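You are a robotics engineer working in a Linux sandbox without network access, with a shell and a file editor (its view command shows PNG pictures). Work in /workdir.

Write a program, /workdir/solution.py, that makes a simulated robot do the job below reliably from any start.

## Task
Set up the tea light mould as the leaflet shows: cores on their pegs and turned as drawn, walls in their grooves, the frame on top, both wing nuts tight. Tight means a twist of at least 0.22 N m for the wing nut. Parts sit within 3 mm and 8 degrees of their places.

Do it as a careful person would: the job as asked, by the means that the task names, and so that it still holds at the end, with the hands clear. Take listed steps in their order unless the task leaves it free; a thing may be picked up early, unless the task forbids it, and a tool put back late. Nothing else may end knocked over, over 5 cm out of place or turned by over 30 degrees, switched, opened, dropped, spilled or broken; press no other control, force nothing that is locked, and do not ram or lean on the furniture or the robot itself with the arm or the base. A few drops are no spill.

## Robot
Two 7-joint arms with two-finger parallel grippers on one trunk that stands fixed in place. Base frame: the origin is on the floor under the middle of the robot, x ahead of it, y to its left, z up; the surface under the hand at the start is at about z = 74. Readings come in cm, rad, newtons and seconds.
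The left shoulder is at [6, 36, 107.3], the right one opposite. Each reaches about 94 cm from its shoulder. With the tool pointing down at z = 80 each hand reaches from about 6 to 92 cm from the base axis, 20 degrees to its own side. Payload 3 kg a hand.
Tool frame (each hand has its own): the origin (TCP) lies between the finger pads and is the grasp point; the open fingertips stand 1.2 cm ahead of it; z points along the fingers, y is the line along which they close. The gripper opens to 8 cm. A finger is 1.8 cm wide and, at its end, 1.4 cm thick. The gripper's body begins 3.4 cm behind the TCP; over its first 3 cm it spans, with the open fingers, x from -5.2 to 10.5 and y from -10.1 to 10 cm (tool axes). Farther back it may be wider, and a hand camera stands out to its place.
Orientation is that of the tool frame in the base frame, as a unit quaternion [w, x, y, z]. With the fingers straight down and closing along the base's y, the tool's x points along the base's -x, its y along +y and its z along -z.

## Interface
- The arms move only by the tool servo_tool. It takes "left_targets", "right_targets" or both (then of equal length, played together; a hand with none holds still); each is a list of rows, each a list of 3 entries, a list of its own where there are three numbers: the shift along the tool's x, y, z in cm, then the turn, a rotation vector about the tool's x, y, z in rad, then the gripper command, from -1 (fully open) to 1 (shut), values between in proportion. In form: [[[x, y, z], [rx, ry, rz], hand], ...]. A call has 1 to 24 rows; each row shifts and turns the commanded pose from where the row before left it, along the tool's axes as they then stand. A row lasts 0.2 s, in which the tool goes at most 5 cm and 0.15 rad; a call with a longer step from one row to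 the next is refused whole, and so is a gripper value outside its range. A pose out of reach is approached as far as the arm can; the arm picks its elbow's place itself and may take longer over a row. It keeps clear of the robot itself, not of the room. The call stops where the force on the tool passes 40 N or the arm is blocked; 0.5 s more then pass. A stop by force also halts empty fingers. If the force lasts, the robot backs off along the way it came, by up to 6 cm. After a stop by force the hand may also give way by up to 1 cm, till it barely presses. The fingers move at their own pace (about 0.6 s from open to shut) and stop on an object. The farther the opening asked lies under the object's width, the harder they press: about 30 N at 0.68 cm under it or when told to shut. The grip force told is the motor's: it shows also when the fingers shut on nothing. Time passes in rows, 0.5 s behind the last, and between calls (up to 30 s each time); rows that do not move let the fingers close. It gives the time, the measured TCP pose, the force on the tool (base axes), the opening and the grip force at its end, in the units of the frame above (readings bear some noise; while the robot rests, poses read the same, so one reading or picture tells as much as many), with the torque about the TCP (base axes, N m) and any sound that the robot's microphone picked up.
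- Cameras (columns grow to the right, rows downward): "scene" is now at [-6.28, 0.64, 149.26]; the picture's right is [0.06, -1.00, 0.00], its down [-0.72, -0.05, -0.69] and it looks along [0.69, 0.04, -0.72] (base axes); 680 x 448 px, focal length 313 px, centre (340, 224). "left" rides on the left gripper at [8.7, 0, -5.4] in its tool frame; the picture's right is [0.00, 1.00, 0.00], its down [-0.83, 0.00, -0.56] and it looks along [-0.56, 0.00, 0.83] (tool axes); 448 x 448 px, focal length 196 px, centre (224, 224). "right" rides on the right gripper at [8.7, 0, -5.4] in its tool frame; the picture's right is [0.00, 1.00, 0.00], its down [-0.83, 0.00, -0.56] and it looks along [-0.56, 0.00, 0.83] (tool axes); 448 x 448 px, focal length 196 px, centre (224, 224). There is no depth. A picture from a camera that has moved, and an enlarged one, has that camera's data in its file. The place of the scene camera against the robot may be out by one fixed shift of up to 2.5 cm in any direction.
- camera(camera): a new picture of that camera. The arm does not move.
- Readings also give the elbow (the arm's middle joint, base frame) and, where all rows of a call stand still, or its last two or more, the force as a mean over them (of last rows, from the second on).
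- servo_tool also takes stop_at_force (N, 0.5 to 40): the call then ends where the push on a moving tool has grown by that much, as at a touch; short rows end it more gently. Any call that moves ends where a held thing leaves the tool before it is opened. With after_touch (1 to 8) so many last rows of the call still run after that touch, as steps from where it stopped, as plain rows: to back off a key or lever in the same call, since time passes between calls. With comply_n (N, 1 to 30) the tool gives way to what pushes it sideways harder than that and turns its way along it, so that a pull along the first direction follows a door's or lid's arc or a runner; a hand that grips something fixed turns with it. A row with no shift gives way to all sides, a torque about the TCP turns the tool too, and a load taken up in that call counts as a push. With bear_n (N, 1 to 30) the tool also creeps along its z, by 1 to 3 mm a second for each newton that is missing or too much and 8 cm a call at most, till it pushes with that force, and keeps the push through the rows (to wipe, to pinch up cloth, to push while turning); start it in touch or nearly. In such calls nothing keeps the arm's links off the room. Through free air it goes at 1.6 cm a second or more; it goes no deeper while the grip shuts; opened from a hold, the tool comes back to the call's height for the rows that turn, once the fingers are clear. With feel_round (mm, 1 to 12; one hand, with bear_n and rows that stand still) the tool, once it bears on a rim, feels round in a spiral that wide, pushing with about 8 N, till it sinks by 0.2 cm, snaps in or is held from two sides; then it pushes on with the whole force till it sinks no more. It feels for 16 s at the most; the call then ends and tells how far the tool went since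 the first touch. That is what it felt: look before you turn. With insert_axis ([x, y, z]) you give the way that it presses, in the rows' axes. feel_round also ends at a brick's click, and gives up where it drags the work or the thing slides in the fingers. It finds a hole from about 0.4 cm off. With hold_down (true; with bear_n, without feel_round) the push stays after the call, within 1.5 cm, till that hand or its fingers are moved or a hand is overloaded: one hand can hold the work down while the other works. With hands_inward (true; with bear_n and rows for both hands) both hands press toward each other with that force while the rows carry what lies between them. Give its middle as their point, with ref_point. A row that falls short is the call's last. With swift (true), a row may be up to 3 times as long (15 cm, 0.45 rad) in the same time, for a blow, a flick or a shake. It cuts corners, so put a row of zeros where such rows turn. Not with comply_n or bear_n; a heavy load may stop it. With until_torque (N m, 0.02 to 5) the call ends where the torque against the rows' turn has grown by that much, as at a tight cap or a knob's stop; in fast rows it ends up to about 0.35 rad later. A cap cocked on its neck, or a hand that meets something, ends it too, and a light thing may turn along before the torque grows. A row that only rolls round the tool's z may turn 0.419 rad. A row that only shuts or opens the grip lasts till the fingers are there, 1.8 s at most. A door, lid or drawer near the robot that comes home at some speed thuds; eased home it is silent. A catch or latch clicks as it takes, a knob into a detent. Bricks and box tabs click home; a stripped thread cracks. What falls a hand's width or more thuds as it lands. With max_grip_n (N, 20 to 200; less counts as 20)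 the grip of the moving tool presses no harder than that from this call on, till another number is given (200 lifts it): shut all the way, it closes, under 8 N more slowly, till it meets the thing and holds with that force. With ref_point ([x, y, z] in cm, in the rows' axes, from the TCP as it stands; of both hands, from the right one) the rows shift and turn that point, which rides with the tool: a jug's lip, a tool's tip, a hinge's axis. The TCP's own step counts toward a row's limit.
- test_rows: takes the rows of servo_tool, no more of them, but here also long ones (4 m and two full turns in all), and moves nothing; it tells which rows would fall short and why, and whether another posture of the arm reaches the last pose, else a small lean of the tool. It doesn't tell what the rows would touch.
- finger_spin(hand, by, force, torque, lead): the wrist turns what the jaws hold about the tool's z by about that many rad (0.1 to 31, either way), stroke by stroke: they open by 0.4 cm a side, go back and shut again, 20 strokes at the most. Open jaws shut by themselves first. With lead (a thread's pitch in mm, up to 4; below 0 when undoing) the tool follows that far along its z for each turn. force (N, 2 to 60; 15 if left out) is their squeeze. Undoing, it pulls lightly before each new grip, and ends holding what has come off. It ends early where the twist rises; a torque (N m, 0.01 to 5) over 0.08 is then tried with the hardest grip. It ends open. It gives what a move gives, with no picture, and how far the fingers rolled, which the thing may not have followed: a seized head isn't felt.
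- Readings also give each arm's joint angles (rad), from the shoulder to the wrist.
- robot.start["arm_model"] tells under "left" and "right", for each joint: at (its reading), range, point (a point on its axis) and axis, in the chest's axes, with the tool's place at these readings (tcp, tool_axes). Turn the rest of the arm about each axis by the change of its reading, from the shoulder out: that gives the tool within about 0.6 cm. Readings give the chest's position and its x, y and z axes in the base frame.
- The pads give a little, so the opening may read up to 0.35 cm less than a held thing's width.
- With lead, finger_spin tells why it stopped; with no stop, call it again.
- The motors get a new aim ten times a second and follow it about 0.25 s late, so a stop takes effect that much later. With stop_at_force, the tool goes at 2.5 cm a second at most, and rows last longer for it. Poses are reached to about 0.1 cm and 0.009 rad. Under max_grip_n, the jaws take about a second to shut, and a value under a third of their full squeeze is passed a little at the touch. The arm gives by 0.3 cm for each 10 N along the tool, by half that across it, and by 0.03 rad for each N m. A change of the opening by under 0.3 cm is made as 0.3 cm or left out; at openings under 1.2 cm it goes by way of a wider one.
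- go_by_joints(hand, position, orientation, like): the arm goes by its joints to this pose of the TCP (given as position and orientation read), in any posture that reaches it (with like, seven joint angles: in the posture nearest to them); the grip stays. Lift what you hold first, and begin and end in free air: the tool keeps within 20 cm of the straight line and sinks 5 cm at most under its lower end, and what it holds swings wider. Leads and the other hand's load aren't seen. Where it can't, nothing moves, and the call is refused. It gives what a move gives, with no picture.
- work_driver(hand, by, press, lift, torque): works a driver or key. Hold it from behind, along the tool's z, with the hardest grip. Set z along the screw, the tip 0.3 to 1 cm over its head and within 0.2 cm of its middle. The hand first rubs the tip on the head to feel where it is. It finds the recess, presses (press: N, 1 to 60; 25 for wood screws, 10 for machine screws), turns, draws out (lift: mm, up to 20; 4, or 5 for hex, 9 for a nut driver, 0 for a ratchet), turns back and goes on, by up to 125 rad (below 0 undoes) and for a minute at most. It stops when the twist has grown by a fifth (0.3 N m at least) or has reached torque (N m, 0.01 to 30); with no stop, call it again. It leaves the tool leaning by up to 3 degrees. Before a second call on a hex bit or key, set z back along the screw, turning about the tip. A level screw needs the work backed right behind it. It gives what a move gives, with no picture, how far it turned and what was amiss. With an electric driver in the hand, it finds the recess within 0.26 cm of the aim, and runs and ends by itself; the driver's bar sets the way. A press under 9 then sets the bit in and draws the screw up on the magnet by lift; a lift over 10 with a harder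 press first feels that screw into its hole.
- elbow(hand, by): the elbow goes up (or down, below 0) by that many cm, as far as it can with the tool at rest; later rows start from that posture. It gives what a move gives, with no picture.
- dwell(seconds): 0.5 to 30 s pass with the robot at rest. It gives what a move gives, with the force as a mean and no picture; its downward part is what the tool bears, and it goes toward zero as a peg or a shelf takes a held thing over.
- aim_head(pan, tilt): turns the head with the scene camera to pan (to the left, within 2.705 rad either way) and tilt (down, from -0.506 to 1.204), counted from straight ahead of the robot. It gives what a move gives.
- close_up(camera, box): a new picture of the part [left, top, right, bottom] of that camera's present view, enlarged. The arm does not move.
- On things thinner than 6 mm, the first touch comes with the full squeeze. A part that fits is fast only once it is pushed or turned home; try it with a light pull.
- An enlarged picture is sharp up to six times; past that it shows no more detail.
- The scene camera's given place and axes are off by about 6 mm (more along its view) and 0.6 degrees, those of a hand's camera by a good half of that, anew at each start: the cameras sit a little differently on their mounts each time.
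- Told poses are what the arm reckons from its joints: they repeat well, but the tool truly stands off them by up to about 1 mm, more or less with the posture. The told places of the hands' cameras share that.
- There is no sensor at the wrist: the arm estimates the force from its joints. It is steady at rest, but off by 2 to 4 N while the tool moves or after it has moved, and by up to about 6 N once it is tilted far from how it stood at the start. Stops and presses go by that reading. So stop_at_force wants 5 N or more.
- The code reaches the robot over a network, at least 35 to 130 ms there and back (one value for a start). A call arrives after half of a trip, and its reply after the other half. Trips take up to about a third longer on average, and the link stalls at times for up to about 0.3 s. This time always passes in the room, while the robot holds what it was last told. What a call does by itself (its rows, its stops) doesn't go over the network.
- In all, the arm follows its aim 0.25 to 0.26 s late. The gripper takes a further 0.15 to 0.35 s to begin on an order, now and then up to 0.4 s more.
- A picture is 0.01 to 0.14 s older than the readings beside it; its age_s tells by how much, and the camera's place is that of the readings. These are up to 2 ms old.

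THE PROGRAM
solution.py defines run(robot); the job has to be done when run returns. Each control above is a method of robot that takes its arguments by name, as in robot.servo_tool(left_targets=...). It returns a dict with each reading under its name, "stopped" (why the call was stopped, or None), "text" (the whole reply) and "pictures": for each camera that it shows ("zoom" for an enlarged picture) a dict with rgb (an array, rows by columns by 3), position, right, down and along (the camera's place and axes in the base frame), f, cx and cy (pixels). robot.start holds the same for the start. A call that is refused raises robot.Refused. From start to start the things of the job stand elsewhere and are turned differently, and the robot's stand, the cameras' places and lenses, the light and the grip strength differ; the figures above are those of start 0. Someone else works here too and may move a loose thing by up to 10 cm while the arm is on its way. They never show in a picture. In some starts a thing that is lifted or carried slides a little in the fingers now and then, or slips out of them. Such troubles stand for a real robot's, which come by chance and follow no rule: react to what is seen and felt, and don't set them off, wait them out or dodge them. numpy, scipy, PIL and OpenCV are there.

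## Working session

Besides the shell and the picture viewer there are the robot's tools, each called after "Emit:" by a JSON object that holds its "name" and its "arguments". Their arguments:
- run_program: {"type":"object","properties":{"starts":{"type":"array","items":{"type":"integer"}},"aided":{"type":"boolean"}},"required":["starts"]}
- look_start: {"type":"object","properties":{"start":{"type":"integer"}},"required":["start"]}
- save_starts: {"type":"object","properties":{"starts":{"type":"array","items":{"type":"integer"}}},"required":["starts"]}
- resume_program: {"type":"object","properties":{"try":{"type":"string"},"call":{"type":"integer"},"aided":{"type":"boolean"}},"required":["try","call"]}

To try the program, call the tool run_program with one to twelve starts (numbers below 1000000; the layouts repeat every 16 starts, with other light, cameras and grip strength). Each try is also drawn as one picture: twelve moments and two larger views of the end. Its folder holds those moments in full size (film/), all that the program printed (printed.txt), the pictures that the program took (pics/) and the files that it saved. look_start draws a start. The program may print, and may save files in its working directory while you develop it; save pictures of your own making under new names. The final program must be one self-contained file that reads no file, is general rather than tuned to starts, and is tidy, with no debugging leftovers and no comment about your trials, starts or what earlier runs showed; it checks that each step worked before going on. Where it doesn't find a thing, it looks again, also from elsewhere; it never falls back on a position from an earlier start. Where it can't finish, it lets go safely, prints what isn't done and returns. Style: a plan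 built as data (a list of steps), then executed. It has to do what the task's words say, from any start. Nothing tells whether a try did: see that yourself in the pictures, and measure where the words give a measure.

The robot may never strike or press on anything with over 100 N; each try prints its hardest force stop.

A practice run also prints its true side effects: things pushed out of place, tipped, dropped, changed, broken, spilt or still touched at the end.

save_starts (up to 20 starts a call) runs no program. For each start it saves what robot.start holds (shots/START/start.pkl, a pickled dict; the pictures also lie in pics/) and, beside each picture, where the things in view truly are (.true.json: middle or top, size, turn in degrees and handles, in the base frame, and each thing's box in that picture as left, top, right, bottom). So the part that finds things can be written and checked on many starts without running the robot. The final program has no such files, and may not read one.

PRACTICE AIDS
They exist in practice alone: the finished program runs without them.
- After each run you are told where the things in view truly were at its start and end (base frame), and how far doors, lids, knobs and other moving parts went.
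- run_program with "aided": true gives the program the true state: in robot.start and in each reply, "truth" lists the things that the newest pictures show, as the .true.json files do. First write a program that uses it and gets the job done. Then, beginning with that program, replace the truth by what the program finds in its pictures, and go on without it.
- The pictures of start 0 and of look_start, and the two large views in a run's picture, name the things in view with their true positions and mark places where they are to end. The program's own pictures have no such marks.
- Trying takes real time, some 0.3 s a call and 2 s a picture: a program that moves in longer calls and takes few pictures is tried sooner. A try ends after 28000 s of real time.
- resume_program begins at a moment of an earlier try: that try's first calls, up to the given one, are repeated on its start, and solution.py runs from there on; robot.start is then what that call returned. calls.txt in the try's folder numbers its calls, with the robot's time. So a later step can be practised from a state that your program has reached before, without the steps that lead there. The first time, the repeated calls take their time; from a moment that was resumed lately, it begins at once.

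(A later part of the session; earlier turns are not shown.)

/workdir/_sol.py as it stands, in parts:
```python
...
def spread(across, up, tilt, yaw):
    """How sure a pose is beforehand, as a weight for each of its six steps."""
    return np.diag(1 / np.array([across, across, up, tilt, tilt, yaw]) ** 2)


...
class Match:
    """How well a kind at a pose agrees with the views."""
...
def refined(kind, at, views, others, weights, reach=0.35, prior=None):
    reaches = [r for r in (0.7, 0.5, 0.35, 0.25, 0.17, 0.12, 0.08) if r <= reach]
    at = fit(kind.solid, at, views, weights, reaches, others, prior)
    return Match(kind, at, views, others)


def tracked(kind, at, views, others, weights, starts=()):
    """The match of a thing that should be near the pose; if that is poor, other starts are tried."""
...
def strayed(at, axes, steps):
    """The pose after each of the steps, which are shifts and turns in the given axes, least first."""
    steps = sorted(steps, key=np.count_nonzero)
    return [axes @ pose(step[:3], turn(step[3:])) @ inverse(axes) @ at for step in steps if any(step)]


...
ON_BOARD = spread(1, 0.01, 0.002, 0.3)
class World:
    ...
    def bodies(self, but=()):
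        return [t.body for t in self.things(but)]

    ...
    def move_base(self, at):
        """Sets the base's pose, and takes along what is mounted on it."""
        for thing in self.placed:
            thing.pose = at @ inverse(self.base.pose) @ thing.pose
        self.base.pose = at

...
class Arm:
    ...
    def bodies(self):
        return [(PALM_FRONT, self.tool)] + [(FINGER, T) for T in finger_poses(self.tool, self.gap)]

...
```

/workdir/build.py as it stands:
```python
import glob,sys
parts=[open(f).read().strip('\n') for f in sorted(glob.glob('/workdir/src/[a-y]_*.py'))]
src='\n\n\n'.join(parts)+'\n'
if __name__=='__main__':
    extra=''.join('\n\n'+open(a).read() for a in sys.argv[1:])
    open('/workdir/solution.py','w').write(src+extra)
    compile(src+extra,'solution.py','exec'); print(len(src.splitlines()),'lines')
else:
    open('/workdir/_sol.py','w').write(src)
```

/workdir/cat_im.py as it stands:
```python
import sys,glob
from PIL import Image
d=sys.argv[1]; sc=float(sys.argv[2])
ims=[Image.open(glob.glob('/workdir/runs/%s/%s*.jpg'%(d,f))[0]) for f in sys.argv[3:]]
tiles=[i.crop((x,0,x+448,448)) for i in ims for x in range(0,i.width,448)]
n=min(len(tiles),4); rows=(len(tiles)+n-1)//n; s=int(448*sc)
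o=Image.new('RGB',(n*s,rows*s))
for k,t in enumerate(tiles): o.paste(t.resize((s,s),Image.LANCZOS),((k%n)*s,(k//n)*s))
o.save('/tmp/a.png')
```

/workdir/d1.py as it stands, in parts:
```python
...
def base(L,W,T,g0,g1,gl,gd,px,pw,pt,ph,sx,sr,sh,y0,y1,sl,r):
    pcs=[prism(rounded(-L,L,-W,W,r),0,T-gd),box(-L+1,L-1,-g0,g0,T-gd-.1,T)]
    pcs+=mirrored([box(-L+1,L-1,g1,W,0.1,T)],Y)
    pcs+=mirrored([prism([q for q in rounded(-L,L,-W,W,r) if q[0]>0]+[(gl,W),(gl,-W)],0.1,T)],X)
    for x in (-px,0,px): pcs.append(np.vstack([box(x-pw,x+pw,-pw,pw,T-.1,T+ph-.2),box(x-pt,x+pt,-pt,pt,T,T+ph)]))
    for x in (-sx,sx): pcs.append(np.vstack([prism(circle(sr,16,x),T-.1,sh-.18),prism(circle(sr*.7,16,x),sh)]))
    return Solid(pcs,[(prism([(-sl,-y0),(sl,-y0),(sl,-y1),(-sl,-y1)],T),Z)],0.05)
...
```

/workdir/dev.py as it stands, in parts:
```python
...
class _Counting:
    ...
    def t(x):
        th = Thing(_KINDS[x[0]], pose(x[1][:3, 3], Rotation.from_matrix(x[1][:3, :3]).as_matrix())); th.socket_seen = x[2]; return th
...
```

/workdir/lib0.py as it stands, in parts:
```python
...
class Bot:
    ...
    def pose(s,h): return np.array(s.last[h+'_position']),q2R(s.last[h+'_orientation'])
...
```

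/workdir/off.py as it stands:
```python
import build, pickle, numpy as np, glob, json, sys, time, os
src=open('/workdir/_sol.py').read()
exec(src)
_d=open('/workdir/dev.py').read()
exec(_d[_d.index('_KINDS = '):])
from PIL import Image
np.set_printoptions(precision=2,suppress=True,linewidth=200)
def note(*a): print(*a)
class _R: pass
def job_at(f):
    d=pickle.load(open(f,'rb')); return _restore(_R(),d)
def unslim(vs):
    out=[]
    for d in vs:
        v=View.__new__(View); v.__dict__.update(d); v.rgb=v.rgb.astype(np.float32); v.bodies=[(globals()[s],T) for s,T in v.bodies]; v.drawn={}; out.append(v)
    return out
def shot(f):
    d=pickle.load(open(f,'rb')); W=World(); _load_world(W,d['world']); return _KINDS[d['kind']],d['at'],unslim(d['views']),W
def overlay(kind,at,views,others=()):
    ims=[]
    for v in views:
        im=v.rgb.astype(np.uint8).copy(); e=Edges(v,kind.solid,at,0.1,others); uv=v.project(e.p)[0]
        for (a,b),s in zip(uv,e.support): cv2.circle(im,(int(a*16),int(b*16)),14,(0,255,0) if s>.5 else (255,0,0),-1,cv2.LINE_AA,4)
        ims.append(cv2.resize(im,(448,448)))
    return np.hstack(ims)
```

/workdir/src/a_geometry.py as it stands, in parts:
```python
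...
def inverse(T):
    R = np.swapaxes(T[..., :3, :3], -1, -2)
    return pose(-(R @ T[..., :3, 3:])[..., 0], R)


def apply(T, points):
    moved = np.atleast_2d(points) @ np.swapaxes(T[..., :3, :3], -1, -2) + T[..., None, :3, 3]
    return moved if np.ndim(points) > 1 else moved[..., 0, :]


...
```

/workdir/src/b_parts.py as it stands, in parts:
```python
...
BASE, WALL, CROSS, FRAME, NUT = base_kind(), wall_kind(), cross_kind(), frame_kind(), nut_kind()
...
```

View /tmp/b.png

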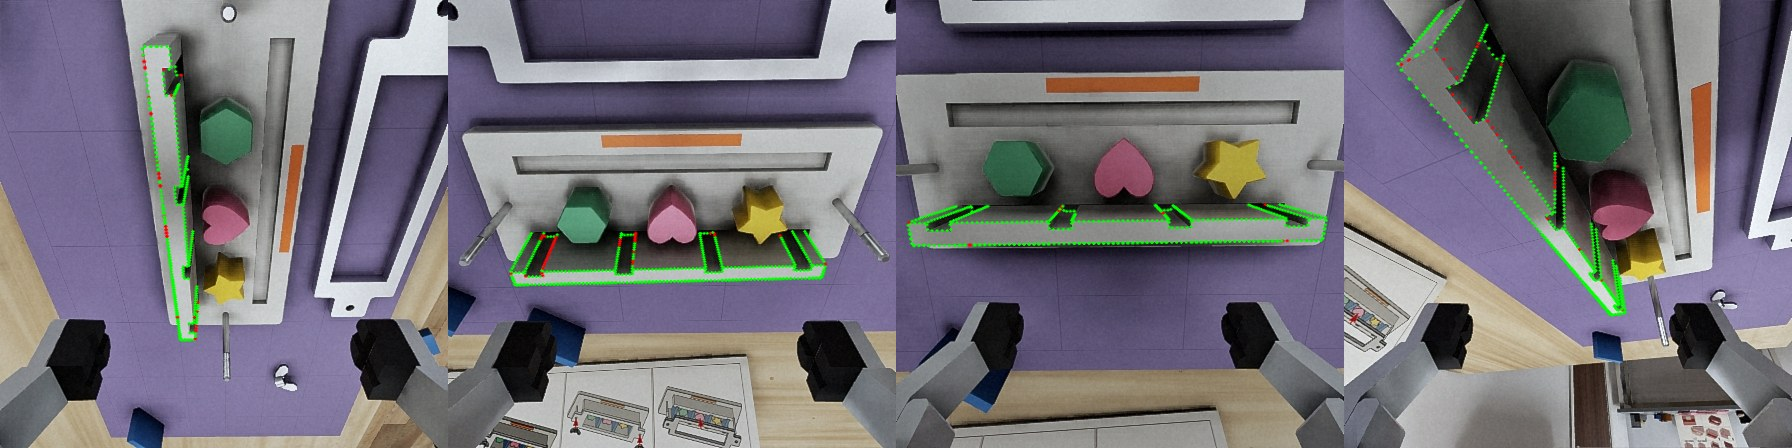

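```bash
cd /workdir && cat > t_w.py <<'EOF'
exec(open("off.py").read())
for f in sorted(glob.glob('runs/034_*/o*_fit_grooved.pkl')):
    k,at,views,W=shot(f)
    th=min([t for t in W.placed if t.kind is WALL],key=lambda t:np.abs(t.pose-at).sum())
    m=refined(WALL,at,views,W.bodies([th]),spread(0.5,0.5,0.1,0.05),0.35)
    L=inverse(W.base.pose)@m.pose
    z=0 if L[2,2]>0 else 4.5
    e=apply(L,np.array([(-10.5,0,z),(10.5,0,z)])); e=e[np.argsort(e[:,0])]; sg=np.sign(e[0,1])
    e=e-[(-10.5,3.1*sg,1.1),(10.5,3.1*sg,1.1)]
    print(f[9:32],'back' if sg>0 else 'front','e%.2f'%m.edges,e[0],e[1],'lean %.1f'%np.degrees(L[1,2]*np.sign(L[2,2])))
EOF
python3 t_w.py; grep -B14 "insert 0 0 left 0.18" runs/034_start28/log.txt | cut -c1-150;  grep -B12 "insert 0 0 left 0.21" runs/034_start26/log.txt | cut -c1-150; grep -B12 "insert 0 0 left 0.12" runs/034_start22/log.txt | cut -c1-150
```

```text
start18/o039_fit_groove back e0.86 [ 0.39 -0.03  0.05] [ 0.38 -0.04  0.51] lean 0.1
start18/o040_fit_groove back e0.88 [ 0.4  -0.02  0.01] [ 0.4  -0.09  0.53] lean -0.2
start19/o062_fit_groove front e0.89 [-0.17 -0.    0.5 ] [-0.17  0.03  0.02] lean -0.3
start19/o063_fit_groove front e0.91 [-0.16 -0.05  0.57] [-0.16  0.02  0.04] lean -0.5
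start19/o080_fit_groove front e0.84 [-0.32 -0.04  0.42] [-0.32  0.03 -0.05] lean -0.3
start19/o081_fit_groove front e0.92 [-0.33 -0.02  0.51] [-0.33  0.06 -0.01] lean -0.3
start19/o093_fit_groove front e0.86 [-0.42 -0.06  0.4 ] [-0.42 -0.06 -0.08] lean -0.2
start19/o094_fit_groove front e0.88 [-0.43 -0.03  0.46] [-0.43 -0.03 -0.03] lean 0.1
start22/o041_fit_groove back e0.87 [0.33 0.01 0.02] [ 0.32 -0.04  0.49] lean -0.1
start22/o042_fit_groove back e0.82 [ 0.3   0.19 -0.41] [0.29 0.18 0.2 ] lean -2.0
start24/o039_fit_groove back e0.89 [ 0.46 -0.01  0.01] [ 0.46 -0.01  0.5 ] lean 0.1
start24/o048_fit_groove back e0.88 [ 0.43 -0.01 -0.13] [0.42 0.03 0.45] lean -0.1
start24/o049_fit_groove back e0.88 [ 0.39  0.01 -0.03] [0.38 0.07 0.55] lean -0.3
start26/o041_fit_groove back e0.93 [ 0.32 -0.05  0.04] [ 0.32 -0.04  0.49] lean 0.3
start26/o042_fit_groove back e0.89 [ 0.28 -0.03  0.08] [ 0.28 -0.05  0.46] lean 0.4
start28/o049_fit_groove front e0.87 [-0.25  0.02  0.51] [-0.25  0.07 -0.04] lean -0.5
start28/o050_fit_groove front e0.84 [-0.28  0.01  0.43] [-0.28  0.12 -0.03] lean -0.1
start28/o077_fit_groove back e0.59 [-0.18 -0.1   0.75] [-0.18 -0.12  0.84] lean -3.4
start28/o092_fit_groove back e0.52 [-0.1  -0.34  0.54] [-0.1  -0.31  0.49] lean 0.6
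start28/o093_fit_groove back e0.32 [-0.17  0.07  0.24] [-0.17  0.07  0.18] lean -1.9
 697 insert 0 0 left -0.07 [-0.1, 0.2, 5.3]
 715     o040_tr_mould e0.82 c0.95 [-0.04 -0.14 -0.01] [ 0.  -0.1 -0.1]
 715   check back wall in i e0.90 [ 0.05  0.01 -0.05] 0.10  
 715 STEP front wall in its groove cp 279
 737     o041_loc_grooved e0.72 c0.83 [44.4  42.29 77.05] moved [-0.08  0.05 -0.02] up [-0.  0. -1.] off level 0.01
 738   move grooved wall left cost 2.4 w1.20 tilt 0>0 home grasp [ 0.   0.  -0.3]
 743     o042_tr_grooved e0.91 c0.97 [ 0.05 -0.07  0.  ] [ 0.   0.  -0.2]
 746   gap 1.14 37.2 [0.8, 0.9, 1.7]
 749     o043_tr_grooved e0.86 c0.97 [-0.02  0.02  0.03] [-0.2  0.2 -0.3]
 749   move grooved wall left cost 0.2 w1.14 tilt 0>0 home grasp [ 0.01  0.02 -0.27]
 754     o044_tr_grooved e0.87 c0.96 [ 0.02  0.02 -0.1 ] [-0.5  0.1 -0.1]
 755     o045_tr_mould e0.90 c0.92 [ 0.04  0.1  -0.  ] [ 0.   0.  -0.1]
 758     o046_tr_grooved e0.89 c0.96 [0.01 0.04 0.05] [0.2 0.1 0. ]
 759     o047_tr_mould e0.87 c0.88 [ 0.02 -0.1   0.  ] [0. 0. 0.]
 766 insert 0 0 left 0.18 [0.7, 0.8, 1.0]
 619   check hexagon core o e0.82 [ 0.02  0.02 -0.03] 0.05  
 619 STEP back wall in its groove cp 238
 627     o033_loc_grooved e0.65 c0.78 [57.14 42.86 77.05] moved [ 0.01 -0.06 -0.1 ] up [-0.  0.  1.] off level 0.01
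 627   move grooved wall left cost 1.2 w1.20 tilt 0>0 home grasp [0.  0.  4.8]
 633     o034_tr_grooved e0.88 c0.97 [ 0.09 -0.07 -0.  ] [ 0.  -0.  -0.3]
 636   gap 1.15 27.8 [1.6, -0.7, 0.7]
 639     o035_tr_grooved e0.86 c0.96 [ 0.02 -0.03  0.  ] [ 0.3 -0.5  0.5]
 639   move grooved wall left cost 0.3 w1.15 tilt 0>0 home grasp [0.   0.04 4.8 ]
 645     o036_tr_grooved e0.82 c0.94 [-0.01  0.04 -0.03] [-0.9 -0.4 -0.2]
 645     o037_tr_mould e0.84 c0.98 [-0.13  0.06  0.  ] [ 0.  -0.   0.1]
 649     o038_tr_grooved e0.85 c0.95 [ 0.05 -0.01 -0.  ] [-0.3  0.2  0. ]
 650     o039_tr_mould e0.85 c0.88 [-0.01  0.01 -0.  ] [-0.  0. -0.]
 657 insert 0 0 left 0.21 [-0.5, -0.5, -1.0]
 623   check hexagon core o e0.69 [ 0.02 -0.02 -0.03] 0.07  
 623 STEP back wall in its groove cp 239
 634     o033_loc_grooved e0.84 c0.79 [ 55.83 -26.98  77.06] moved [-0.05  0.    0.06] up [-0.  0.  1.] off level 0.01
 634   move grooved wall right cost 1.3 w1.20 tilt 0>0 home grasp [0.  0.  4.8]
 639     o034_tr_grooved e0.92 c0.96 [-0.02 -0.07  0.  ] [ 0.  0. -0.]
 642   gap 1.17 22.6 [0.2, 0.4, 5.7]
 644     o035_tr_grooved e0.90 c0.97 [0.03 0.05 0.12] [-0.4  0.2  0.1]
 644   move grooved wall right cost 1.2 w1.17 tilt 0>1 home grasp [0.03 0.08 4.68]
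 651     o036_tr_grooved e0.84 c0.97 [-0.13  0.17 -0.2 ] [ 1.  -1.  -0.1]
 652     o037_tr_mould e0.90 c0.97 [ 0.01 -0.03  0.  ] [-0.   0.   0.1]
 656     o038_tr_grooved e0.86 c0.96 [ 0.03 -0.02 -0.01] [-0.6  0.2 -0.1]
 656     o039_tr_mould e0.88 c0.95 [0.02 0.02 0.01] [-0.1  0.1  0.1]
 664 insert 0 0 left 0.12 [0.0, 0.5, 1.2]
```

```bash
cd /workdir && awk '$1>=660 && $1<=1330' runs/034_start26/log.txt | cut -c1-210
```

```text
 665     o040_tr_mould e0.89 c0.90 [ 0.11 -0.04  0.01] [ 0.1  0.  -0. ]
 665   check back wall in i e0.91 [-0.08  0.24  0.25] 0.57 BAD o041_fit_grooved.jpg
 672   check back wall in i e0.89 [-0.07  0.23  0.27] 0.54 BAD o042_fit_grooved.jpg
 672 TROUBLE the grooved wall is not in its place @ catch_up inspect call 283
 745 parts cros(58.7,49.7) cros(50.1,50.1) cros(40.1,-19.4) cros(65.5,-3.0) clam(43.7,13.4) groo(71.2,-23.7) groo(92.9,-16.1) wing(58.2,-24.1) wing(42.1,43.4)
 762     o044_tr_mould e0.85 c0.86 [-0.01 -0.03  0.01] [0.1 0.  0.1]
 762   check hexagon core o e0.75 [ 0.04  0.01 -0.02] 0.06  
 762 STEP back wall in its groove cp 306
 778     o045_loc_grooved e0.84 c0.76 [ 71.03 -23.93  77.04] moved [-0.17 -0.25  0.04] up [-0.  0.  1.] off level 0.03
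 779   move grooved wall right cost 4.0 w1.20 tilt 0>0 home grasp [0.  0.  4.8]
 781     o046_tr_grooved e0.87 c0.94 [ 0.01 -0.    0.  ] [ 0.  -0.  -0.1]
 785   gap 1.15 28.2 [0.6, 0.8, 0.8]
 787     o047_tr_grooved e0.84 c0.96 [ 0.06 -0.02  0.06] [0.3 0.4 0.1]
 787   move grooved wall right cost 1.9 w1.15 tilt 0>1 home grasp [ 0.   -0.08  4.74]
 792     o048_tr_grooved e0.84 c0.98 [ 0.08 -0.01 -0.11] [1.4 1.2 0.2]
 793     o049_tr_mould e0.92 c0.99 [-0.   -0.01 -0.  ] [ 0.   0.  -0.7]
 795 TROUBLE a move of the right arm ended early: stopped in row 2 (right hand): the force on the tool changed by as much as was asked; the commanded pose now lies on the row's line, as far along as the tool go
 796   move grooved wall right cost 6.5 w1.15 tilt 1>2 [55.05  2.25 74.8 ] grasp [-0.12 -0.17  4.85]
 800     o050_tr_grooved e0.88 c0.97 [0.   0.02 0.05] [0.7 0.5 0.2]
 886 parts cros(65.5,-3.0) cros(50.1,50.1) cros(40.1,-19.4) cros(58.7,49.7) clam(43.7,13.4) groo(55.0,2.3) groo(70.1,16.8) wing(42.1,43.4) wing(58.2,-24.1)
 906     o052_tr_mould e0.85 c0.97 [ 0.02  0.04 -0.01] [-0.1  0.   0.6]
 906   check hexagon core o e0.76 [ 0.05 -0.   -0.03] 0.08  
 906 STEP back wall in its groove cp 361
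 917     o053_loc_grooved e0.54 c0.46 [68.44 17.24 79.84] moved [-1.61  0.42  4.46] up [ 0.   -1.   -0.01] off level 4.48
 931     o054_loc_grooved e0.91 c0.87 [62.88 16.38 78.5 ] moved [-5.56 -0.86 -1.34] up [ 0.02  0.01 -1.  ] off level 1.68
 931 TROUBLE the grooved wall is not where it was @ bring examine call 376
 993 parts cros(58.7,49.7) cros(50.1,50.1) cros(40.1,-19.4) cros(65.5,-3.0) clam(43.7,13.4) groo(55.0,2.3) groo(51.1,9.0) wing(58.2,-24.1) wing(42.1,43.4)
1019     o056_tr_mould e0.76 c0.76 [ 0.07 -0.01  0.  ] [ 0.1 -0.   0.2]
1019   check hexagon core o e0.58 [ 0.03 -0.01  0.02] 0.07  
1019 STEP back wall in its groove cp 399
1034     o057_loc_grooved e0.28 c0.17 [52.77  6.62 77.05] moved [ 1.67 -2.38  0.03] up [0. 0. 1.] off level 0.00
1034 TROUBLE the grooved wall is not where it was @ bring examine call 406
1091 parts cros(58.7,49.7) cros(50.1,50.1) cros(40.1,-19.4) cros(65.5,-3.0) clam(43.7,13.4) groo(55.0,2.3) groo(92.9,-16.0) wing(58.2,-24.1) wing(42.1,43.4)
1108     o059_tr_mould e0.87 c0.95 [-0.08  0.   -0.  ] [-0.1 -0.  -0.1]
1109   check hexagon core o e0.73 [ 0.06  0.04 -0.01] 0.10  
1109 STEP back wall in its groove cp 429
1123     o060_loc_grooved e0.89 c0.82 [54.88  2.15 77.05] moved [-0.17 -0.1   0.  ] up [ 0. -0.  1.] off level 0.01
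1124   move grooved wall left cost 2.6 w1.20 tilt 0>0 home grasp [-1.2  0.   4.8]
1126     o061_tr_grooved e0.90 c0.98 [ 0.05 -0.06  0.  ] [-0.  -0.   0.1]
1129   gap 1.15 27.5 [-0.9, 0.0, -0.3]
1132     o062_tr_grooved e0.86 c0.95 [ 0.03 -0.03  0.06] [-1.  -0.5  0.3]
1132   move grooved wall left cost 0.6 w1.15 tilt 0>1 home grasp [-1.19 -0.01  4.76]
1135     o063_tr_grooved e0.85 c0.95 [ 0.    0.03 -0.1 ] [-0.3  0.  -0.1]
1135     o064_tr_mould e0.94 c0.93 [-0.04  0.06  0.  ] [-0.  -0.   0.1]
1145     o065_tr_grooved e0.83 c0.94 [ 0.01 -0.02  0.08] [-0.7 -0.3  0.5]
1151     o066_tr_mould e0.50 c0.65 [0.62 0.38 0.  ] [ 0.   0.  -0.2]
1151 TROUBLE the mould base is not where it was @ bring shift insert sight track_base call 455
1153   move grooved wall left cost 6.3 w1.15 tilt 2>2 [52.52 38.17 74.8 ] grasp [-1.13 -0.02  4.81]
1163     o067_tr_grooved e0.84 c0.95 [ 0.11 -0.04 -0.08] [ 0.3 -0.5 -0. ]
1251 parts cros(40.1,-19.4) cros(65.5,-3.0) cros(50.1,50.1) cros(58.7,49.7) clam(43.7,13.4) groo(52.5,38.2) groo(92.9,-16.0) wing(58.2,-24.1) wing(42.1,43.4)
1277     o069_tr_mould e0.79 c0.92 [ 0.02 -0.22 -0.01] [-0.1  0.   0.7]
1277   check hexagon core o e0.63 [-0.02 -0.01 -0.05] 0.08  
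1277 STEP back wall in its groove cp 486
1291     o070_loc_grooved e0.84 c0.82 [52.52 38.12 77.06] moved [ 0.   -0.05  0.01] up [-0.  0.  1.] off level 0.01
1292   move grooved wall left cost 3.4 w1.20 tilt 0>0 home grasp [1.2 0.  4.8]
1297     o071_tr_grooved e0.88 c0.97 [-0.   -0.08  0.  ] [ 0. -0.  0.]
1300   gap 1.15 28.5 [1.2, -0.5, 0.4]
1303     o072_tr_grooved e0.85 c0.95 [ 0.11 -0.03 -0.09] [ 0.2 -1.   0.2]
1303   move grooved wall left cost 0.2 w1.15 tilt 0>1 home grasp [1.14 0.04 4.87]
1309     o073_tr_grooved e0.86 c0.94 [ 0.07 -0.03 -0.23] [0.7 0.7 0.2]
1310     o074_tr_mould e0.93 c0.92 [-0.07 -0.    0.01] [ 0.  -0.   0.1]
1317     o075_tr_grooved e0.86 c0.94 [-0.01  0.03  0.11] [-0.5 -0.2  0.2]
1318     o076_tr_mould e0.88 c0.84 [0.37 0.17 0.01] [ 0.1 -0.   0.4]
1325 insert 0 0 left 1.04 [-1.6, -1.7, -1.3]
1330     o077_tr_grooved e0.86 c0.93 [-0.    0.    0.06] [-0.1 -0.1 -0.1]
1330     o078_tr_mould e0.88 c0.80 [0.52 0.18 0.01] [ 0.  -0.   0.2]
```

View /workdir/runs/034_start26/film.png

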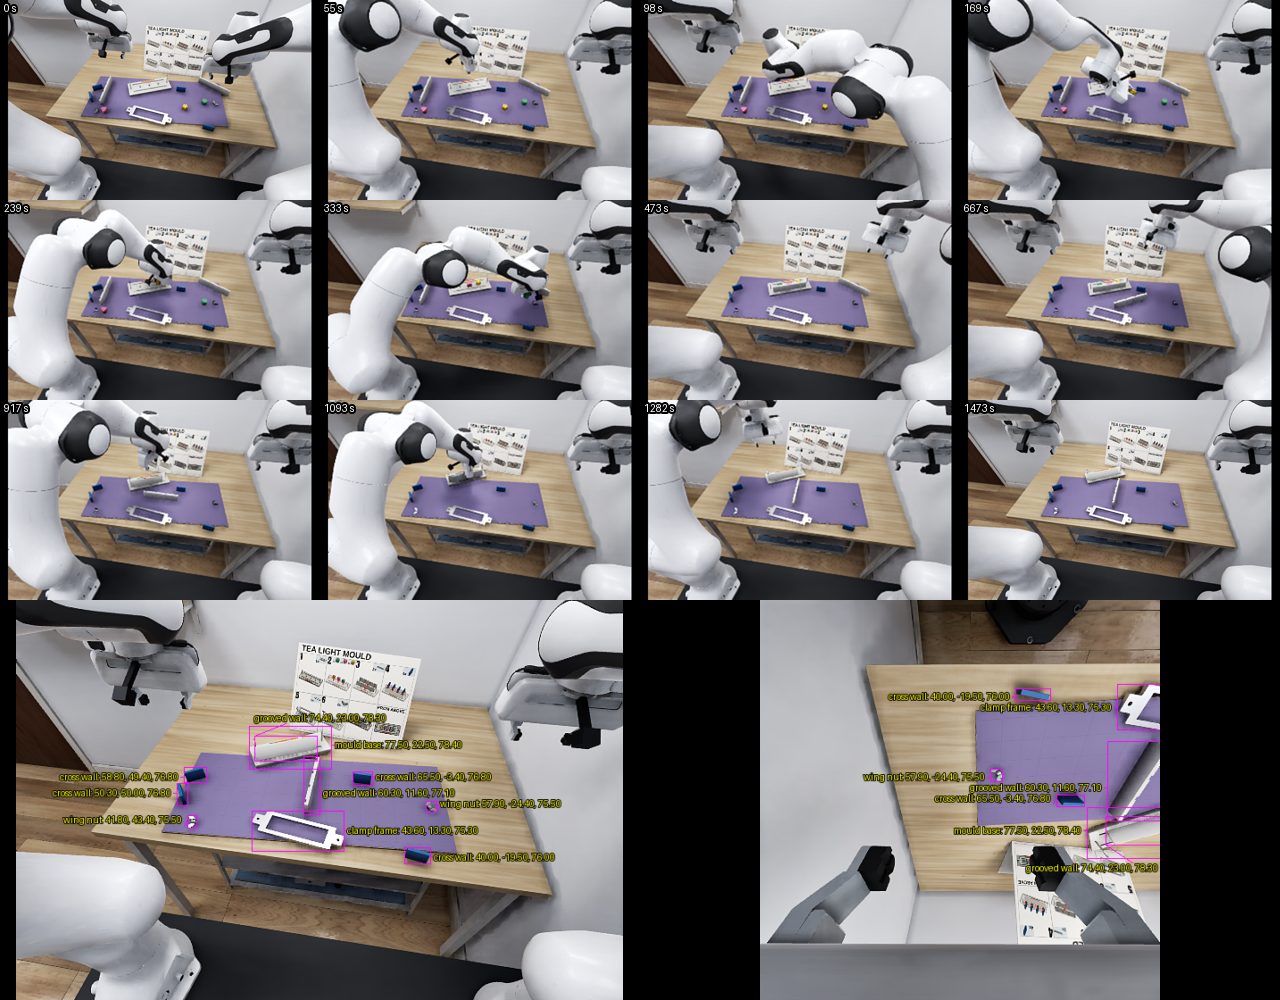

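```bash
cd /workdir && awk '$1>=984 && $1<=1560' runs/034_start28/log.txt | cut -c1-190
```

```text
 984   check back wall in i e0.88 [0.03 0.04 0.05] 0.13  
 984   check front wall in  e0.64 [-0.04  0.05  0.05] 0.10  
 984 STEP second cross wall in its grooves cp 397
 999     o063_loc_cross e0.69 c0.92 [62.21  2.66 76.79] moved [ 0.33 -0.08 -0.46] up [-0. -0.  1.] off level 0.01
1002   move cross wall left cost 3.8 w1.00 tilt 0>0 home grasp [0.  0.  3.4]
1006     o064_tr_cross e0.91 c0.94 [-0.08  0.12 -0.  ] [-0.   0.   0.3]
1009   gap 0.91 37.0 [1.0, 0.3, 0.2]
1012     o065_tr_cross e0.90 c0.92 [0.06 0.01 0.01] [-0.3  1.1 -0.3]
1012   move cross wall left cost 3.7 w0.91 tilt 0>1 home grasp [-0.05  0.06  3.39]
1016     o066_tr_cross e0.90 c0.92 [-0.03  0.02 -0.05] [-0.1  0.1  0. ]
1017     o067_tr_mould e0.90 c0.95 [-0.11 -0.06 -0.  ] [-0.  -0.  -0.4]
1020     o068_tr_cross e0.90 c0.93 [ 0.03 -0.03 -0.02] [0.1 0.2 0. ]
1023     o069_tr_mould e0.83 c0.88 [-0.   -0.03  0.  ] [ 0.  -0.   0.1]
1027 insert 0 0 left 4.24 [0.4, -0.2, 0.0]
1030     o070_tr_cross e0.90 c0.92 [0.01 0.03 0.01] [ 0.1 -0.1 -0.1]
1030     o071_tr_mould e0.85 c0.87 [-0.02  0.01  0.  ] [ 0. -0. -0.]
1034 insert 0.1 0 left 4.26 [0.4, 0.3, 0.8]
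1037     o072_tr_cross e0.89 c0.93 [-0.01  0.01  0.02] [ 0.2  0.  -0. ]
1038     o073_tr_mould e0.84 c0.81 [ 0.04 -0.01  0.  ] [ 0.  -0.   0.1]
1041 insert -0.1 0 left 4.27 [1.8, 0.0, -0.1]
1044     o074_tr_cross e0.84 c0.93 [0.01 0.01 0.01] [ 0.2  0.2 -0.1]
1045     o075_tr_mould e0.85 c0.91 [-0.01  0.05 -0.  ] [ 0. -0. -0.]
1057 insert 0 0.2 left 1.17 [0.9, 0.8, 1.9]
1072     o076_tr_mould e0.83 c0.97 [ 0.04 -0.02 -0.  ] [-0.  0.  0.]
1072   check back wall in i e0.50 [-0.05  0.05  0.08] 0.25  o077_fit_grooved.jpg
1072   check front wall in  e0.72 [ 0.02  0.03 -0.08] 0.10  
1072   check second cross w e0.83 [-0.03  0.15 -0.1 ] 0.22  
1072 STEP third cross wall in its grooves cp 451
1084     o078_loc_cross e0.84 c0.87 [67.51 10.17 76.67] moved [ 0.23  0.04 -0.19] up [ 0.01 -0.01  1.  ] off level 0.15
1090   move cross wall left cost 3.9 w1.00 tilt 1>0 home grasp [0.  0.  3.4]
1093     o079_tr_cross e0.87 c0.95 [-0.06  0.04  0.  ] [-0.  -0.1  0. ]
1096   gap 0.99 37.0 [1.8, 0.2, 0.0]
1099     o080_tr_cross e0.91 c0.94 [-0.01  0.01  0.15] [ 0.1 -0.2 -0.3]
1099   move cross wall left cost 3.6 w0.99 tilt 1>0 home grasp [-0.02  0.    3.25]
1107     o081_tr_cross e0.90 c0.93 [ 0.02  0.09 -0.02] [-0.1  0.1 -0.1]
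1108     o082_tr_mould e0.89 c0.97 [0.   0.07 0.  ] [-0. -0. -0.]
1112     o083_tr_cross e0.88 c0.93 [ 0.02  0.01 -0.03] [ 0.1 -0.8  0.1]
1113     o084_tr_mould e0.85 c0.92 [ 0.02  0.02 -0.  ] [-0. -0. -0.]
1118 insert 0 0 left 4.20 [0.3, 0.7, 4.2]
1122     o085_tr_cross e0.85 c0.93 [-0.1  -0.02 -0.  ] [-0.   0.4 -0. ]
1122     o086_tr_mould e0.85 c0.92 [-0.02 -0.01 -0.  ] [ 0. -0.  0.]
1126 insert 0.1 0 left 4.25 [0.7, 1.0, 0.6]
1130     o087_tr_cross e0.90 c0.94 [0.09 0.03 0.01] [-0.1  0.5 -0. ]
1130     o088_tr_mould e0.85 c0.93 [ 0.   -0.01 -0.  ] [ 0. -0. -0.]
1134 insert -0.1 0 left 4.28 [1.2, 0.5, 0.3]
1138     o089_tr_cross e0.90 c0.92 [-0.01 -0.05  0.02] [0.1 0.  0.1]
1138     o090_tr_mould e0.85 c0.90 [ 0.04  0.   -0.  ] [-0. -0. -0.]
1151 insert 0 0.2 left 1.14 [1.1, 2.1, 1.7]
1160     o091_tr_mould e0.86 c0.90 [-0.08 -0.03 -0.  ] [0.1 0.  0. ]
1160   check back wall in i e0.44 [-0.12  0.08  0.18] 0.37 BAD o092_fit_grooved.jpg
1165   check back wall in i e0.36 [-0.09  0.12  0.14] 0.22 BAD o093_fit_grooved.jpg
1165 TROUBLE the grooved wall is not in its place @ catch_up inspect call 511
1245 parts cros(61.0,37.0) cros(61.0,51.8) clam(39.8,10.2) groo(57.0,11.1) wing(34.9,36.5) wing(63.3,-15.9)
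1264     o095_tr_mould e0.76 c0.95 [ 0.    0.08 -0.  ] [-0.   0.   0.4]
1265   check front wall in  e0.78 [ 0.04 -0.01 -0.02] 0.08  
1265   check second cross w e0.63 [ 0.01  0.11 -0.09] 0.19  
1265   check third cross wa e0.66 [-0.06  0.02  0.01] 0.09  
1265 STEP back wall in its groove cp 532
1280     o096_loc_grooved e0.78 c0.99 [57.65 11.26 76.67] moved [0.62 0.16 0.58] up [-0.    0.78 -0.62] off level 2.82
1292     o097_loc_cross e0.74 c0.66 [52.24  8.05 78.46] moved [0.62 0.13 0.03] up [-0.02 -0.    1.  ] off level 1.67
1306   move cross wall left cost 10.9 w1.00 tilt 1>0 [50.34 31.75 74.8 ] grasp [ 0.   -1.4   4.45]
1318     o098_tr_cross e0.83 c0.82 [ 0.09 -0.17 -0.  ] [-0.1 -0.  -1.1]
1322   gap 0.91 37.0 [0.1, -1.2, 1.7]
1325     o099_tr_cross e0.88 c0.94 [ 0.03  0.04 -0.  ] [-0.3 -0.6 -0.4]
1338   move cross wall left cost 8.9 w0.91 tilt 1>1 [50.34 31.75 74.8 ] grasp [ 0.06 -1.4   4.47]
1348     o100_tr_cross e0.91 c0.94 [ 0.03  0.09 -0.08] [ 0.1  0.2 -0.3]
1354 STEP back wall in its groove cp 568
1362     o101_loc_grooved e0.84 c0.97 [57.63 11.21 76.55] moved [-0.02 -0.05 -0.12] up [-0.   -0.81  0.59] off level 2.61
1371     o102_loc_cross e0.74 c0.70 [51.92 13.93 78.39] moved [ 0.61 -0.07  0.06] up [-0.   -0.01  1.  ] off level 1.61
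1384   move cross wall left cost 10.4 w1.00 tilt 0>0 [52.59 43.91 74.8 ] grasp [ 0.   -0.8   4.45]
1392     o103_tr_cross e0.91 c0.85 [-0.05 -0.03  0.  ] [0.  0.  0.1]
1395   gap 0.91 36.7 [1.2, 0.2, 2.0]
1398     o104_tr_cross e0.88 c0.93 [ 0.    0.02 -0.01] [0.  0.2 0.2]
1407   move cross wall left cost 8.8 w0.91 tilt 0>0 [52.59 43.91 74.8 ] grasp [-0.02 -0.79  4.46]
1423     o105_tr_cross e0.90 c0.95 [-0.05  0.09 -0.06] [-0.3 -0.  -0.5]
1429 STEP back wall in its groove cp 604
1438     o106_loc_grooved e0.80 c0.99 [57.65 11.21 76.61] moved [0.02 0.   0.07] up [-0.    0.81  0.59] off level 2.66
1450     o107_loc_grooved e0.72 c0.99 [57.64 11.2  76.65] moved [-0.01 -0.01  0.03] up [0.   0.81 0.59] off level 2.74
1455 TROUBLE the grooved wall cannot be taken as it lies @ bring shift nudge call 618
1509 parts cros(52.6,43.9) cros(50.3,31.8) cros(61.0,37.0) cros(61.0,51.8) clam(39.8,10.2) groo(57.6,11.2) wing(63.3,-15.9) wing(34.9,36.5)
1528     o109_tr_mould e0.85 c0.90 [ 0.03 -0.04  0.  ] [-0.1  0.   0.1]
1528   check front wall in  e0.82 [ 0.02  0.03 -0.02] 0.06  
1528 STEP back wall in its groove cp 639
1534     o110_loc_grooved e0.84 c0.99 [57.66 11.21 76.62] moved [ 0.02  0.01 -0.03] up [0.   0.81 0.59] off level 2.67
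1544     o111_loc_grooved e0.82 c0.99 [57.6  11.21 76.62] moved [-0.06  0.    0.  ] up [-0.   0.8  0.6] off level 2.68
1552 TROUBLE the grooved wall cannot be taken as it lies @ bring shift nudge call 654
```

```bash
cd /workdir && sed -n '1,45p' runs/034_start16/log.txt | cut -c1-170
```

```text
 121 parts star(56.0,-14.4) hear(65.1,6.2) hexa(47.5,-16.0) cros(50.9,45.3) cros(68.8,-0.5) cros(51.8,4.7) cros(71.6,-6.8) clam(55.8,15.9) groo(72.3,41.5) groo(72.6,-30.7
 159 mount left [ 0.29 -0.18  0.02 -0.27 -0.17  0.71] base [76.64 14.93 74.8 ] yaw -89.93
 192 mount right [-0.01  0.11 -0.11  0.1   0.13 -0.28] base [76.51 14.88 74.81] yaw -89.40
 300 parts star(55.9,-14.3) hear(65.0,6.4) hexa(47.3,-16.0) cros(51.6,5.1) cros(71.5,-6.7) cros(68.7,-0.4) cros(51.3,45.7) clam(55.5,16.2) groo(72.7,-30.7) groo(72.7,41.8
 300 STEP star core on its peg cp 73
 331     o003_loc_star e0.85 c0.76 [ 55.94 -14.26  76.19] moved [0.06 0.   0.02] up [-0.02  0.01  1.  ] off level 0.11
 340   move star core left cost 1.6 w3.16 tilt 1>0 home grasp [-0.08 -0.12  2.1 ]
 350     o004_tr_star e0.81 c0.69 [ 0.27 -0.03 -0.  ] [-0.  -0.  -0.1]
 354   gap 3.12 32.1 [-0.8, -2.1, 0.1]
 359     o005_tr_star e0.87 c0.84 [-0.03  0.02 -0.03] [ 0.1 -2.4 -0.1]
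 376   STOP servo_tool stopped in row 17 (left hand): the held thing left the tool; the commanded pose is now the [51.9  -1.36 87.01] [ 0.3   0.45  0.24  2.12  1.26  0.78
 376   SOUND heard: thud
 376 TROUBLE the star core slipped out of the fingers @ bring shift read_socket travel cross go follow stretch check_load call 97
 407 parts star(60.7,-15.3) hear(65.0,6.4) hexa(47.3,-16.0) cros(68.7,-0.4) cros(71.5,-6.7) cros(51.6,5.1) cros(51.3,45.7) clam(55.5,16.2) groo(72.7,-30.7) groo(72.7,41.8
 407 STEP star core on its peg cp 112
 423     o007_loc_star e0.87 c0.93 [ 60.74 -15.35  76.25] moved [ 0.05 -0.01 -0.06] up [-0.95  0.31  0.  ] off level 0.01
 492     o008_tr_star e0.81 c0.96 [0.01 0.02 0.  ] [0.  0.  0.1]
 496   gap 3.24 31.5 [1.1, 0.8, 2.1]
 499     o009_tr_star e0.83 c0.54 [-0.09 -0.04  0.1 ] [ 0.7  0.  -0.4]
 500 TROUBLE the socket of the star core cannot be made out @ bring shift read_socket call 128
 598     o010_tr_star e0.81 c0.55 [-0.05  0.13  0.03] [ 1.  -1.7 -0.2]
 637 parts star(57.7,-8.2) hear(65.0,6.4) hexa(47.3,-16.0) cros(68.7,-0.4) cros(71.5,-6.7) cros(51.6,5.1) cros(51.3,45.7) clam(55.5,16.2) groo(72.7,-30.7) groo(72.7,41.8)
 637 STEP star core on its peg cp 156
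 654     o012_loc_star e0.85 c0.96 [57.55 -8.31 76.24] moved [-0.12 -0.16  0.  ] up [-0.95  0.31 -0.  ] off level 0.00
 743     o013_tr_star e0.83 c0.95 [-0.02  0.01  0.  ] [-0.   0.1  0.3]
 746   gap 3.24 31.8 [0.3, 0.9, 1.3]
 750     o014_tr_star e0.84 c0.66 [0.02 0.13 0.09] [0.3 0.2 0.6]
 755 TROUBLE the socket of the star core cannot be made out @ bring shift read_socket call 173
 854     o015_tr_star e0.81 c0.64 [-0.18  0.16 -0.06] [-0.3 -0.2 -0.4]
 917 parts star(57.7,-8.2) hear(65.0,6.4) hexa(47.3,-16.0) cros(51.6,5.1) cros(71.5,-6.7) cros(68.7,-0.4) cros(51.3,45.7) clam(55.5,16.2) groo(72.7,-30.7) groo(72.7,41.8)
 917 STEP star core on its peg cp 200
 931     o017_loc_star e0.85 c0.78 [57.8  -8.2  76.23] moved [ 0.14 -0.05 -0.  ] up [-0.95  0.31  0.  ] off level 0.00
1017     o018_tr_star e0.83 c0.96 [ 0.02 -0.02  0.  ] [ 0. -0.  0.]
1020   gap 3.24 31.7 [0.6, 1.2, 0.5]
1022     o019_tr_star e0.81 c0.60 [-0.1   0.07  0.08] [ 0.1 -0.6 -0.4]
1025 TROUBLE the socket of the star core cannot be made out @ bring shift read_socket call 217
1136     o020_tr_star e0.83 c0.61 [-0.19  0.11 -0.02] [ 0.  -0.4  0.6]
1205 parts star(57.7,-8.2) hear(65.0,6.4) hexa(47.3,-16.0) cros(68.7,-0.4) cros(71.5,-6.7) cros(51.6,5.1) cros(51.3,45.7) clam(55.5,16.2) groo(72.7,-30.7) groo(72.7,41.8)
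1205 STEP star core on its peg cp 245
1225     o022_loc_star e0.85 c0.90 [57.62 -8.22 76.24] moved [-0.05 -0.07  0.  ] up [-0.95  0.31 -0.  ] off level 0.00
1302     o023_tr_star e0.84 c0.95 [0.01 0.03 0.  ] [-0.   0.1  0.4]
1305   gap 3.24 31.5 [-0.5, 0.5, 1.7]
1308     o024_tr_star e0.84 c0.66 [-0.02  0.08  0.15] [-0.   0.5  0.5]
1311 TROUBLE the socket of the star core cannot be made out @ bring shift read_socket call 262
1394     o025_tr_star e0.83 c0.63 [-0.11  0.09 -0.06] [-0.2 -0.  -0.3]
```

```bash
cd /workdir && ls runs/034_start28/ | grep -E "o06[0-9]|o07[0-7]" | grep jpg | tr '\n' ' '; python3 cat_im.py 034_start28 1 o062 o069 o075 o077; cp /tmp/a.png /tmp/b.png
```

```text
o060_tr_grooved.jpg o061_tr_mould.jpg o062_tr_mould.jpg o063_loc_cross.jpg o064_tr_cross.jpg o065_tr_cross.jpg o066_tr_cross.jpg o067_tr_mould.jpg o068_tr_cross.jpg o069_tr_mould.jpg o070_tr_cross.jpg o071_tr_mould.jpg o072_tr_cross.jpg o073_tr_mould.jpg o074_tr_cross.jpg o075_tr_mould.jpg o076_tr_mould.jpg o077_fit_grooved.jpg 
```

View /tmp/b.png

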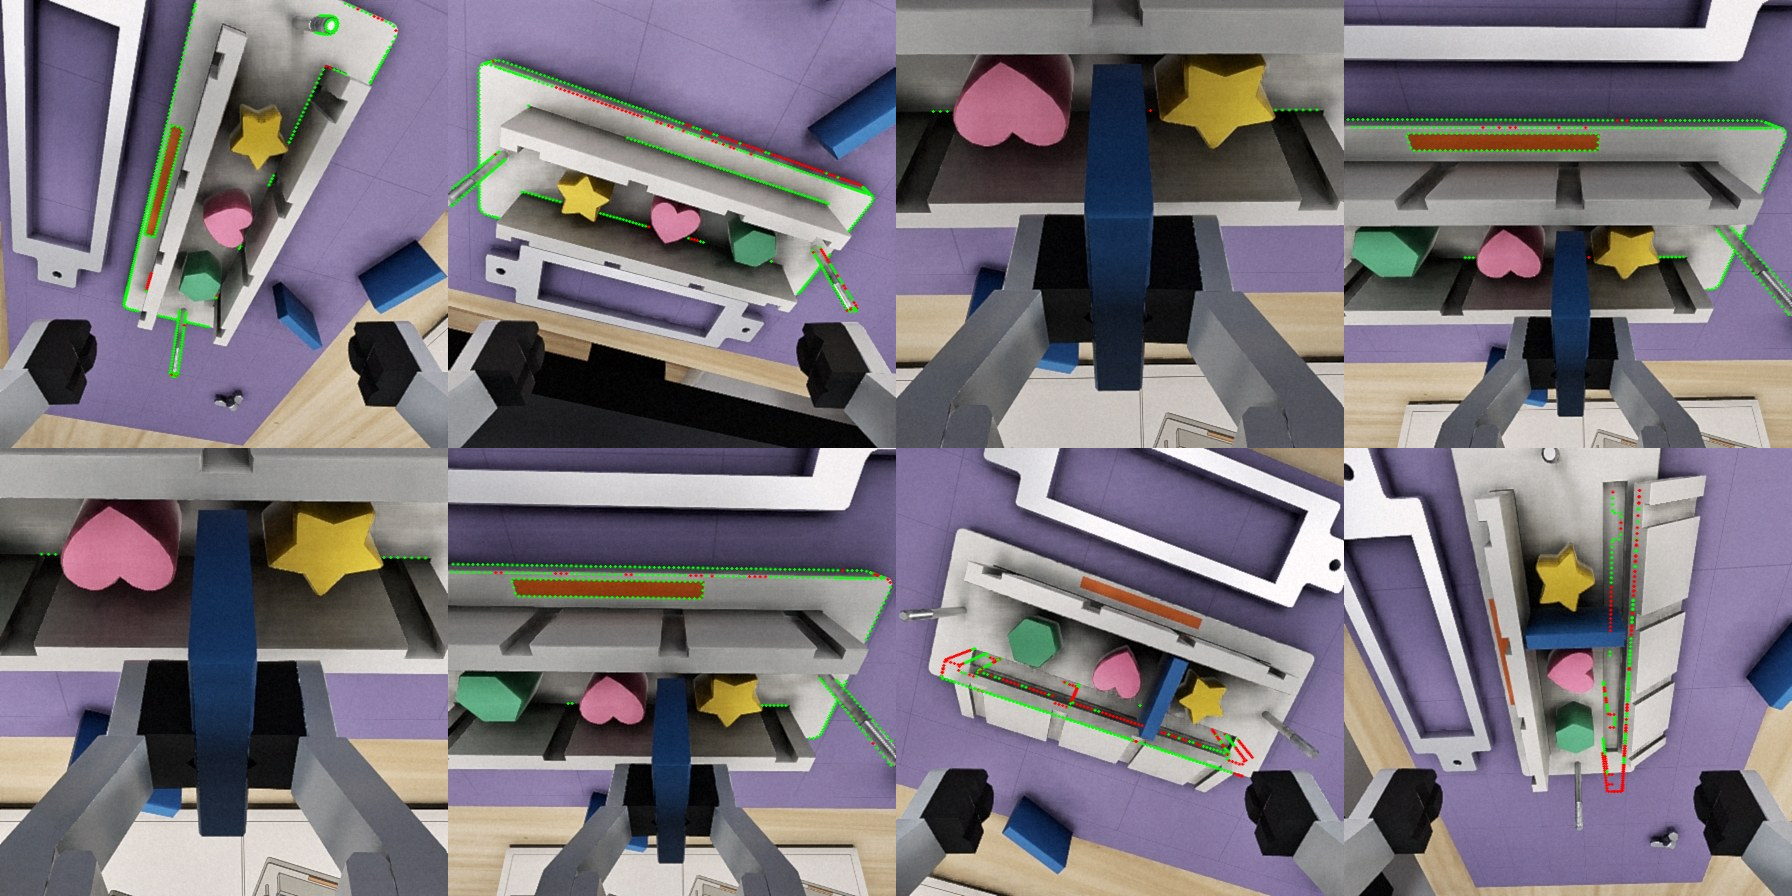

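```bash
cd /workdir && cat > t_w2.py <<'EOF'
exec(open("off.py").read())
def ends(W,m):
    L=inverse(W.base.pose)@m.pose
    z=0 if L[2,2]>0 else 4.5
    e=apply(L,np.array([(-10.5,0,z),(10.5,0,z)])); e=e[np.argsort(e[:,0])]; sg=np.sign(e[0,1])
    e=e-[(-10.5,3.1*sg,1.1),(10.5,3.1*sg,1.1)]
    return 'back' if sg>0 else 'front','e%.2f'%m.edges,e[0],e[1],'lean %.1f'%np.degrees(L[1,2]*np.sign(L[2,2]))
for f in ['o062','o067','o069','o075']:
    k,at,views,W=shot(glob.glob('runs/034_start28/%s*.pkl'%f)[0])
    W.move_base(tracked(BASE,at,views,W.bodies([W.base]),ON_BOARD).pose)
    for th in [t for t in W.placed if t.kind is WALL]:
        o=W.bodies([th]); w=spread(0.3,0.3,0.05,0.02)
        print(f,'as known',*ends(W,Match(WALL,th.pose,views,o)))
        m=tracked(WALL,th.pose,views,o,w,strayed(th.pose,th.pose@pose(2.25*Z),itertools.product((0,.35,-.35),[0],(0,0.25,-.25),[0],(0,.024,-.024),[0])))
        print(f,'   refit',*ends(W,m))
EOF
python3 t_w2.py; awk '$1>=883 && $1<=984' runs/034_start28/log.txt | grep -E "move|insert"; cat runs/034_*/log.txt | grep check | grep -v BAD | awk '{k=$3; for(i=1;i<=NF;i++) if($i~/^e0\./){print k, $i}}' | sed 's/second\|third\|first\|fourth/x/' | sort | awk '{a[$1]=a[$1]" "substr($2,4)} END{for(k in a) print k, a[k]}' | cut -c1-330
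```

```text
o062 as known back e0.43 [0.04 0.02 0.12] [ 0.04 -0.05  0.1 ] lean -0.7
o062    refit back e0.88 [-0.05  0.02  0.  ] [-0.05  0.02  0.1 ] lean 0.1
o062 as known front e0.57 [ 0.   -0.12 -0.  ] [-0.    0.12  0.  ] lean -0.0
o062    refit front e0.70 [-0.05  0.18 -0.05] [-0.05  0.21  0.07] lean -2.4
o067 as known back e0.68 [-0.03  0.05 -0.  ] [-0.03  0.04  0.11] lean -0.2
o067    refit back e0.89 [-0.07  0.   -0.05] [-0.07 -0.03 -0.05] lean 1.1
o067 as known front e0.70 [-0.06 -0.06  0.06] [-0.06 -0.03  0.04] lean 0.2
o067    refit front e0.81 [-0.12  0.02 -0.15] [-0.12  0.02 -0.08] lean 0.1
o069 as known back e0.81 [-0.05  0.02  0.01] [-0.05 -0.06  0.08] lean -0.2
o069    refit back e0.88 [-0.09  0.04 -0.06] [-0.09 -0.04  0.  ] lean 0.9
o069 as known front e0.82 [-0.   -0.06  0.01] [-0.   -0.07  0.09] lean 0.1
o069    refit front e0.84 [-0.01 -0.06 -0.01] [-0.01 -0.17  0.18] lean 0.5
o075 as known back e0.81 [-0.09  0.04 -0.05] [-0.09 -0.15  0.11] lean 0.3
o075    refit back e0.88 [-0.07  0.03 -0.06] [-0.07 -0.03 -0.01] lean 0.9
o075 as known front e0.81 [-0.01 -0.06  0.01] [-0.01 -0.1   0.08] lean 0.1
o075    refit front e0.83 [-0.09 -0.01 -0.09] [-0.09 -0.05  0.09] lean 0.2
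 896     o053_loc_grooved e0.59 c0.88 [48.37 10.78 78.62] moved [-2.73  3.36  3.19] up [-0.03  0.16  0.99] off level 2.02
 908     o054_loc_grooved e0.70 c0.86 [48.48 10.58 78.56] moved [ 0.11 -0.2  -0.06] up [0.02 0.08 1.  ] off level 1.81
 927     o055_loc_grooved e0.59 c0.79 [48.4  10.72 78.53] moved [-0.08  0.14 -0.03] up [0.02 0.1  0.99] off level 1.83
 928   move grooved wall left cost 5.9 w1.20 tilt 15>15 home grasp [0.68 0.   4.79]
 944   move grooved wall left cost 1.8 w1.18 tilt 15>12 home grasp [ 0.57 -0.11  4.74]
 966 insert 0 0 left -0.00 [3.1, 2.2, 1.2]
star  80 87 88 88 88 88 89 89 89 90 91
hexagon  47 55 57 58 58 63 68 68 69 71 73 73 75 75 75 76 77 78 80 80 80 81 81 82 86
front  60 64 72 73 78 80 80 80 80 80 81 81 82 82 82 82 82 83 83 83 85 87 87 88 88 88 88 88 88 88 88 88 88 89 89 89 89 89 89 89 89 90 90 90 90 90 90 90 91 91 91 91 91 92 92 92 92 92 92 93 93 94
x  54 58 62 63 63 63 64 66 70 74 74 75 75 75 76 76 77 77 77 77 78 78 78 78 78 79 79 79 79 79 79 79 79 79 79 79 79 79 79 80 80 80 80 80 80 80 80 80 80 80 80 81 81 81 81 81 81 81 81 82 82 82 82 82 82 82 82 82 82 82 82 83 83 83 83 83 83 83 84 84 84 84 84 84 84 84 84 84 84 84 84 84 84 84 84 84 84 84 85 85 85 85 85 85 85 85 85 85 85 
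back  50 54 80 81 81 82 83 86 86 87 87 87 87 88 88 88 88 88 88 88 88 88 89 89 89 89 89 89 89 89 89 89 89 89 89 89 90 90 90 90 90 90 90 90 91 91 91 91 91 91 91 91 91 92 92 92 92 92 92 92 92 93 93 93 93 93 93
frame  85 89 90 90 91 91 91 91 91 91 91 92 92
heart  75 75 76 77 78 79 80 81 82 82 83 84
```

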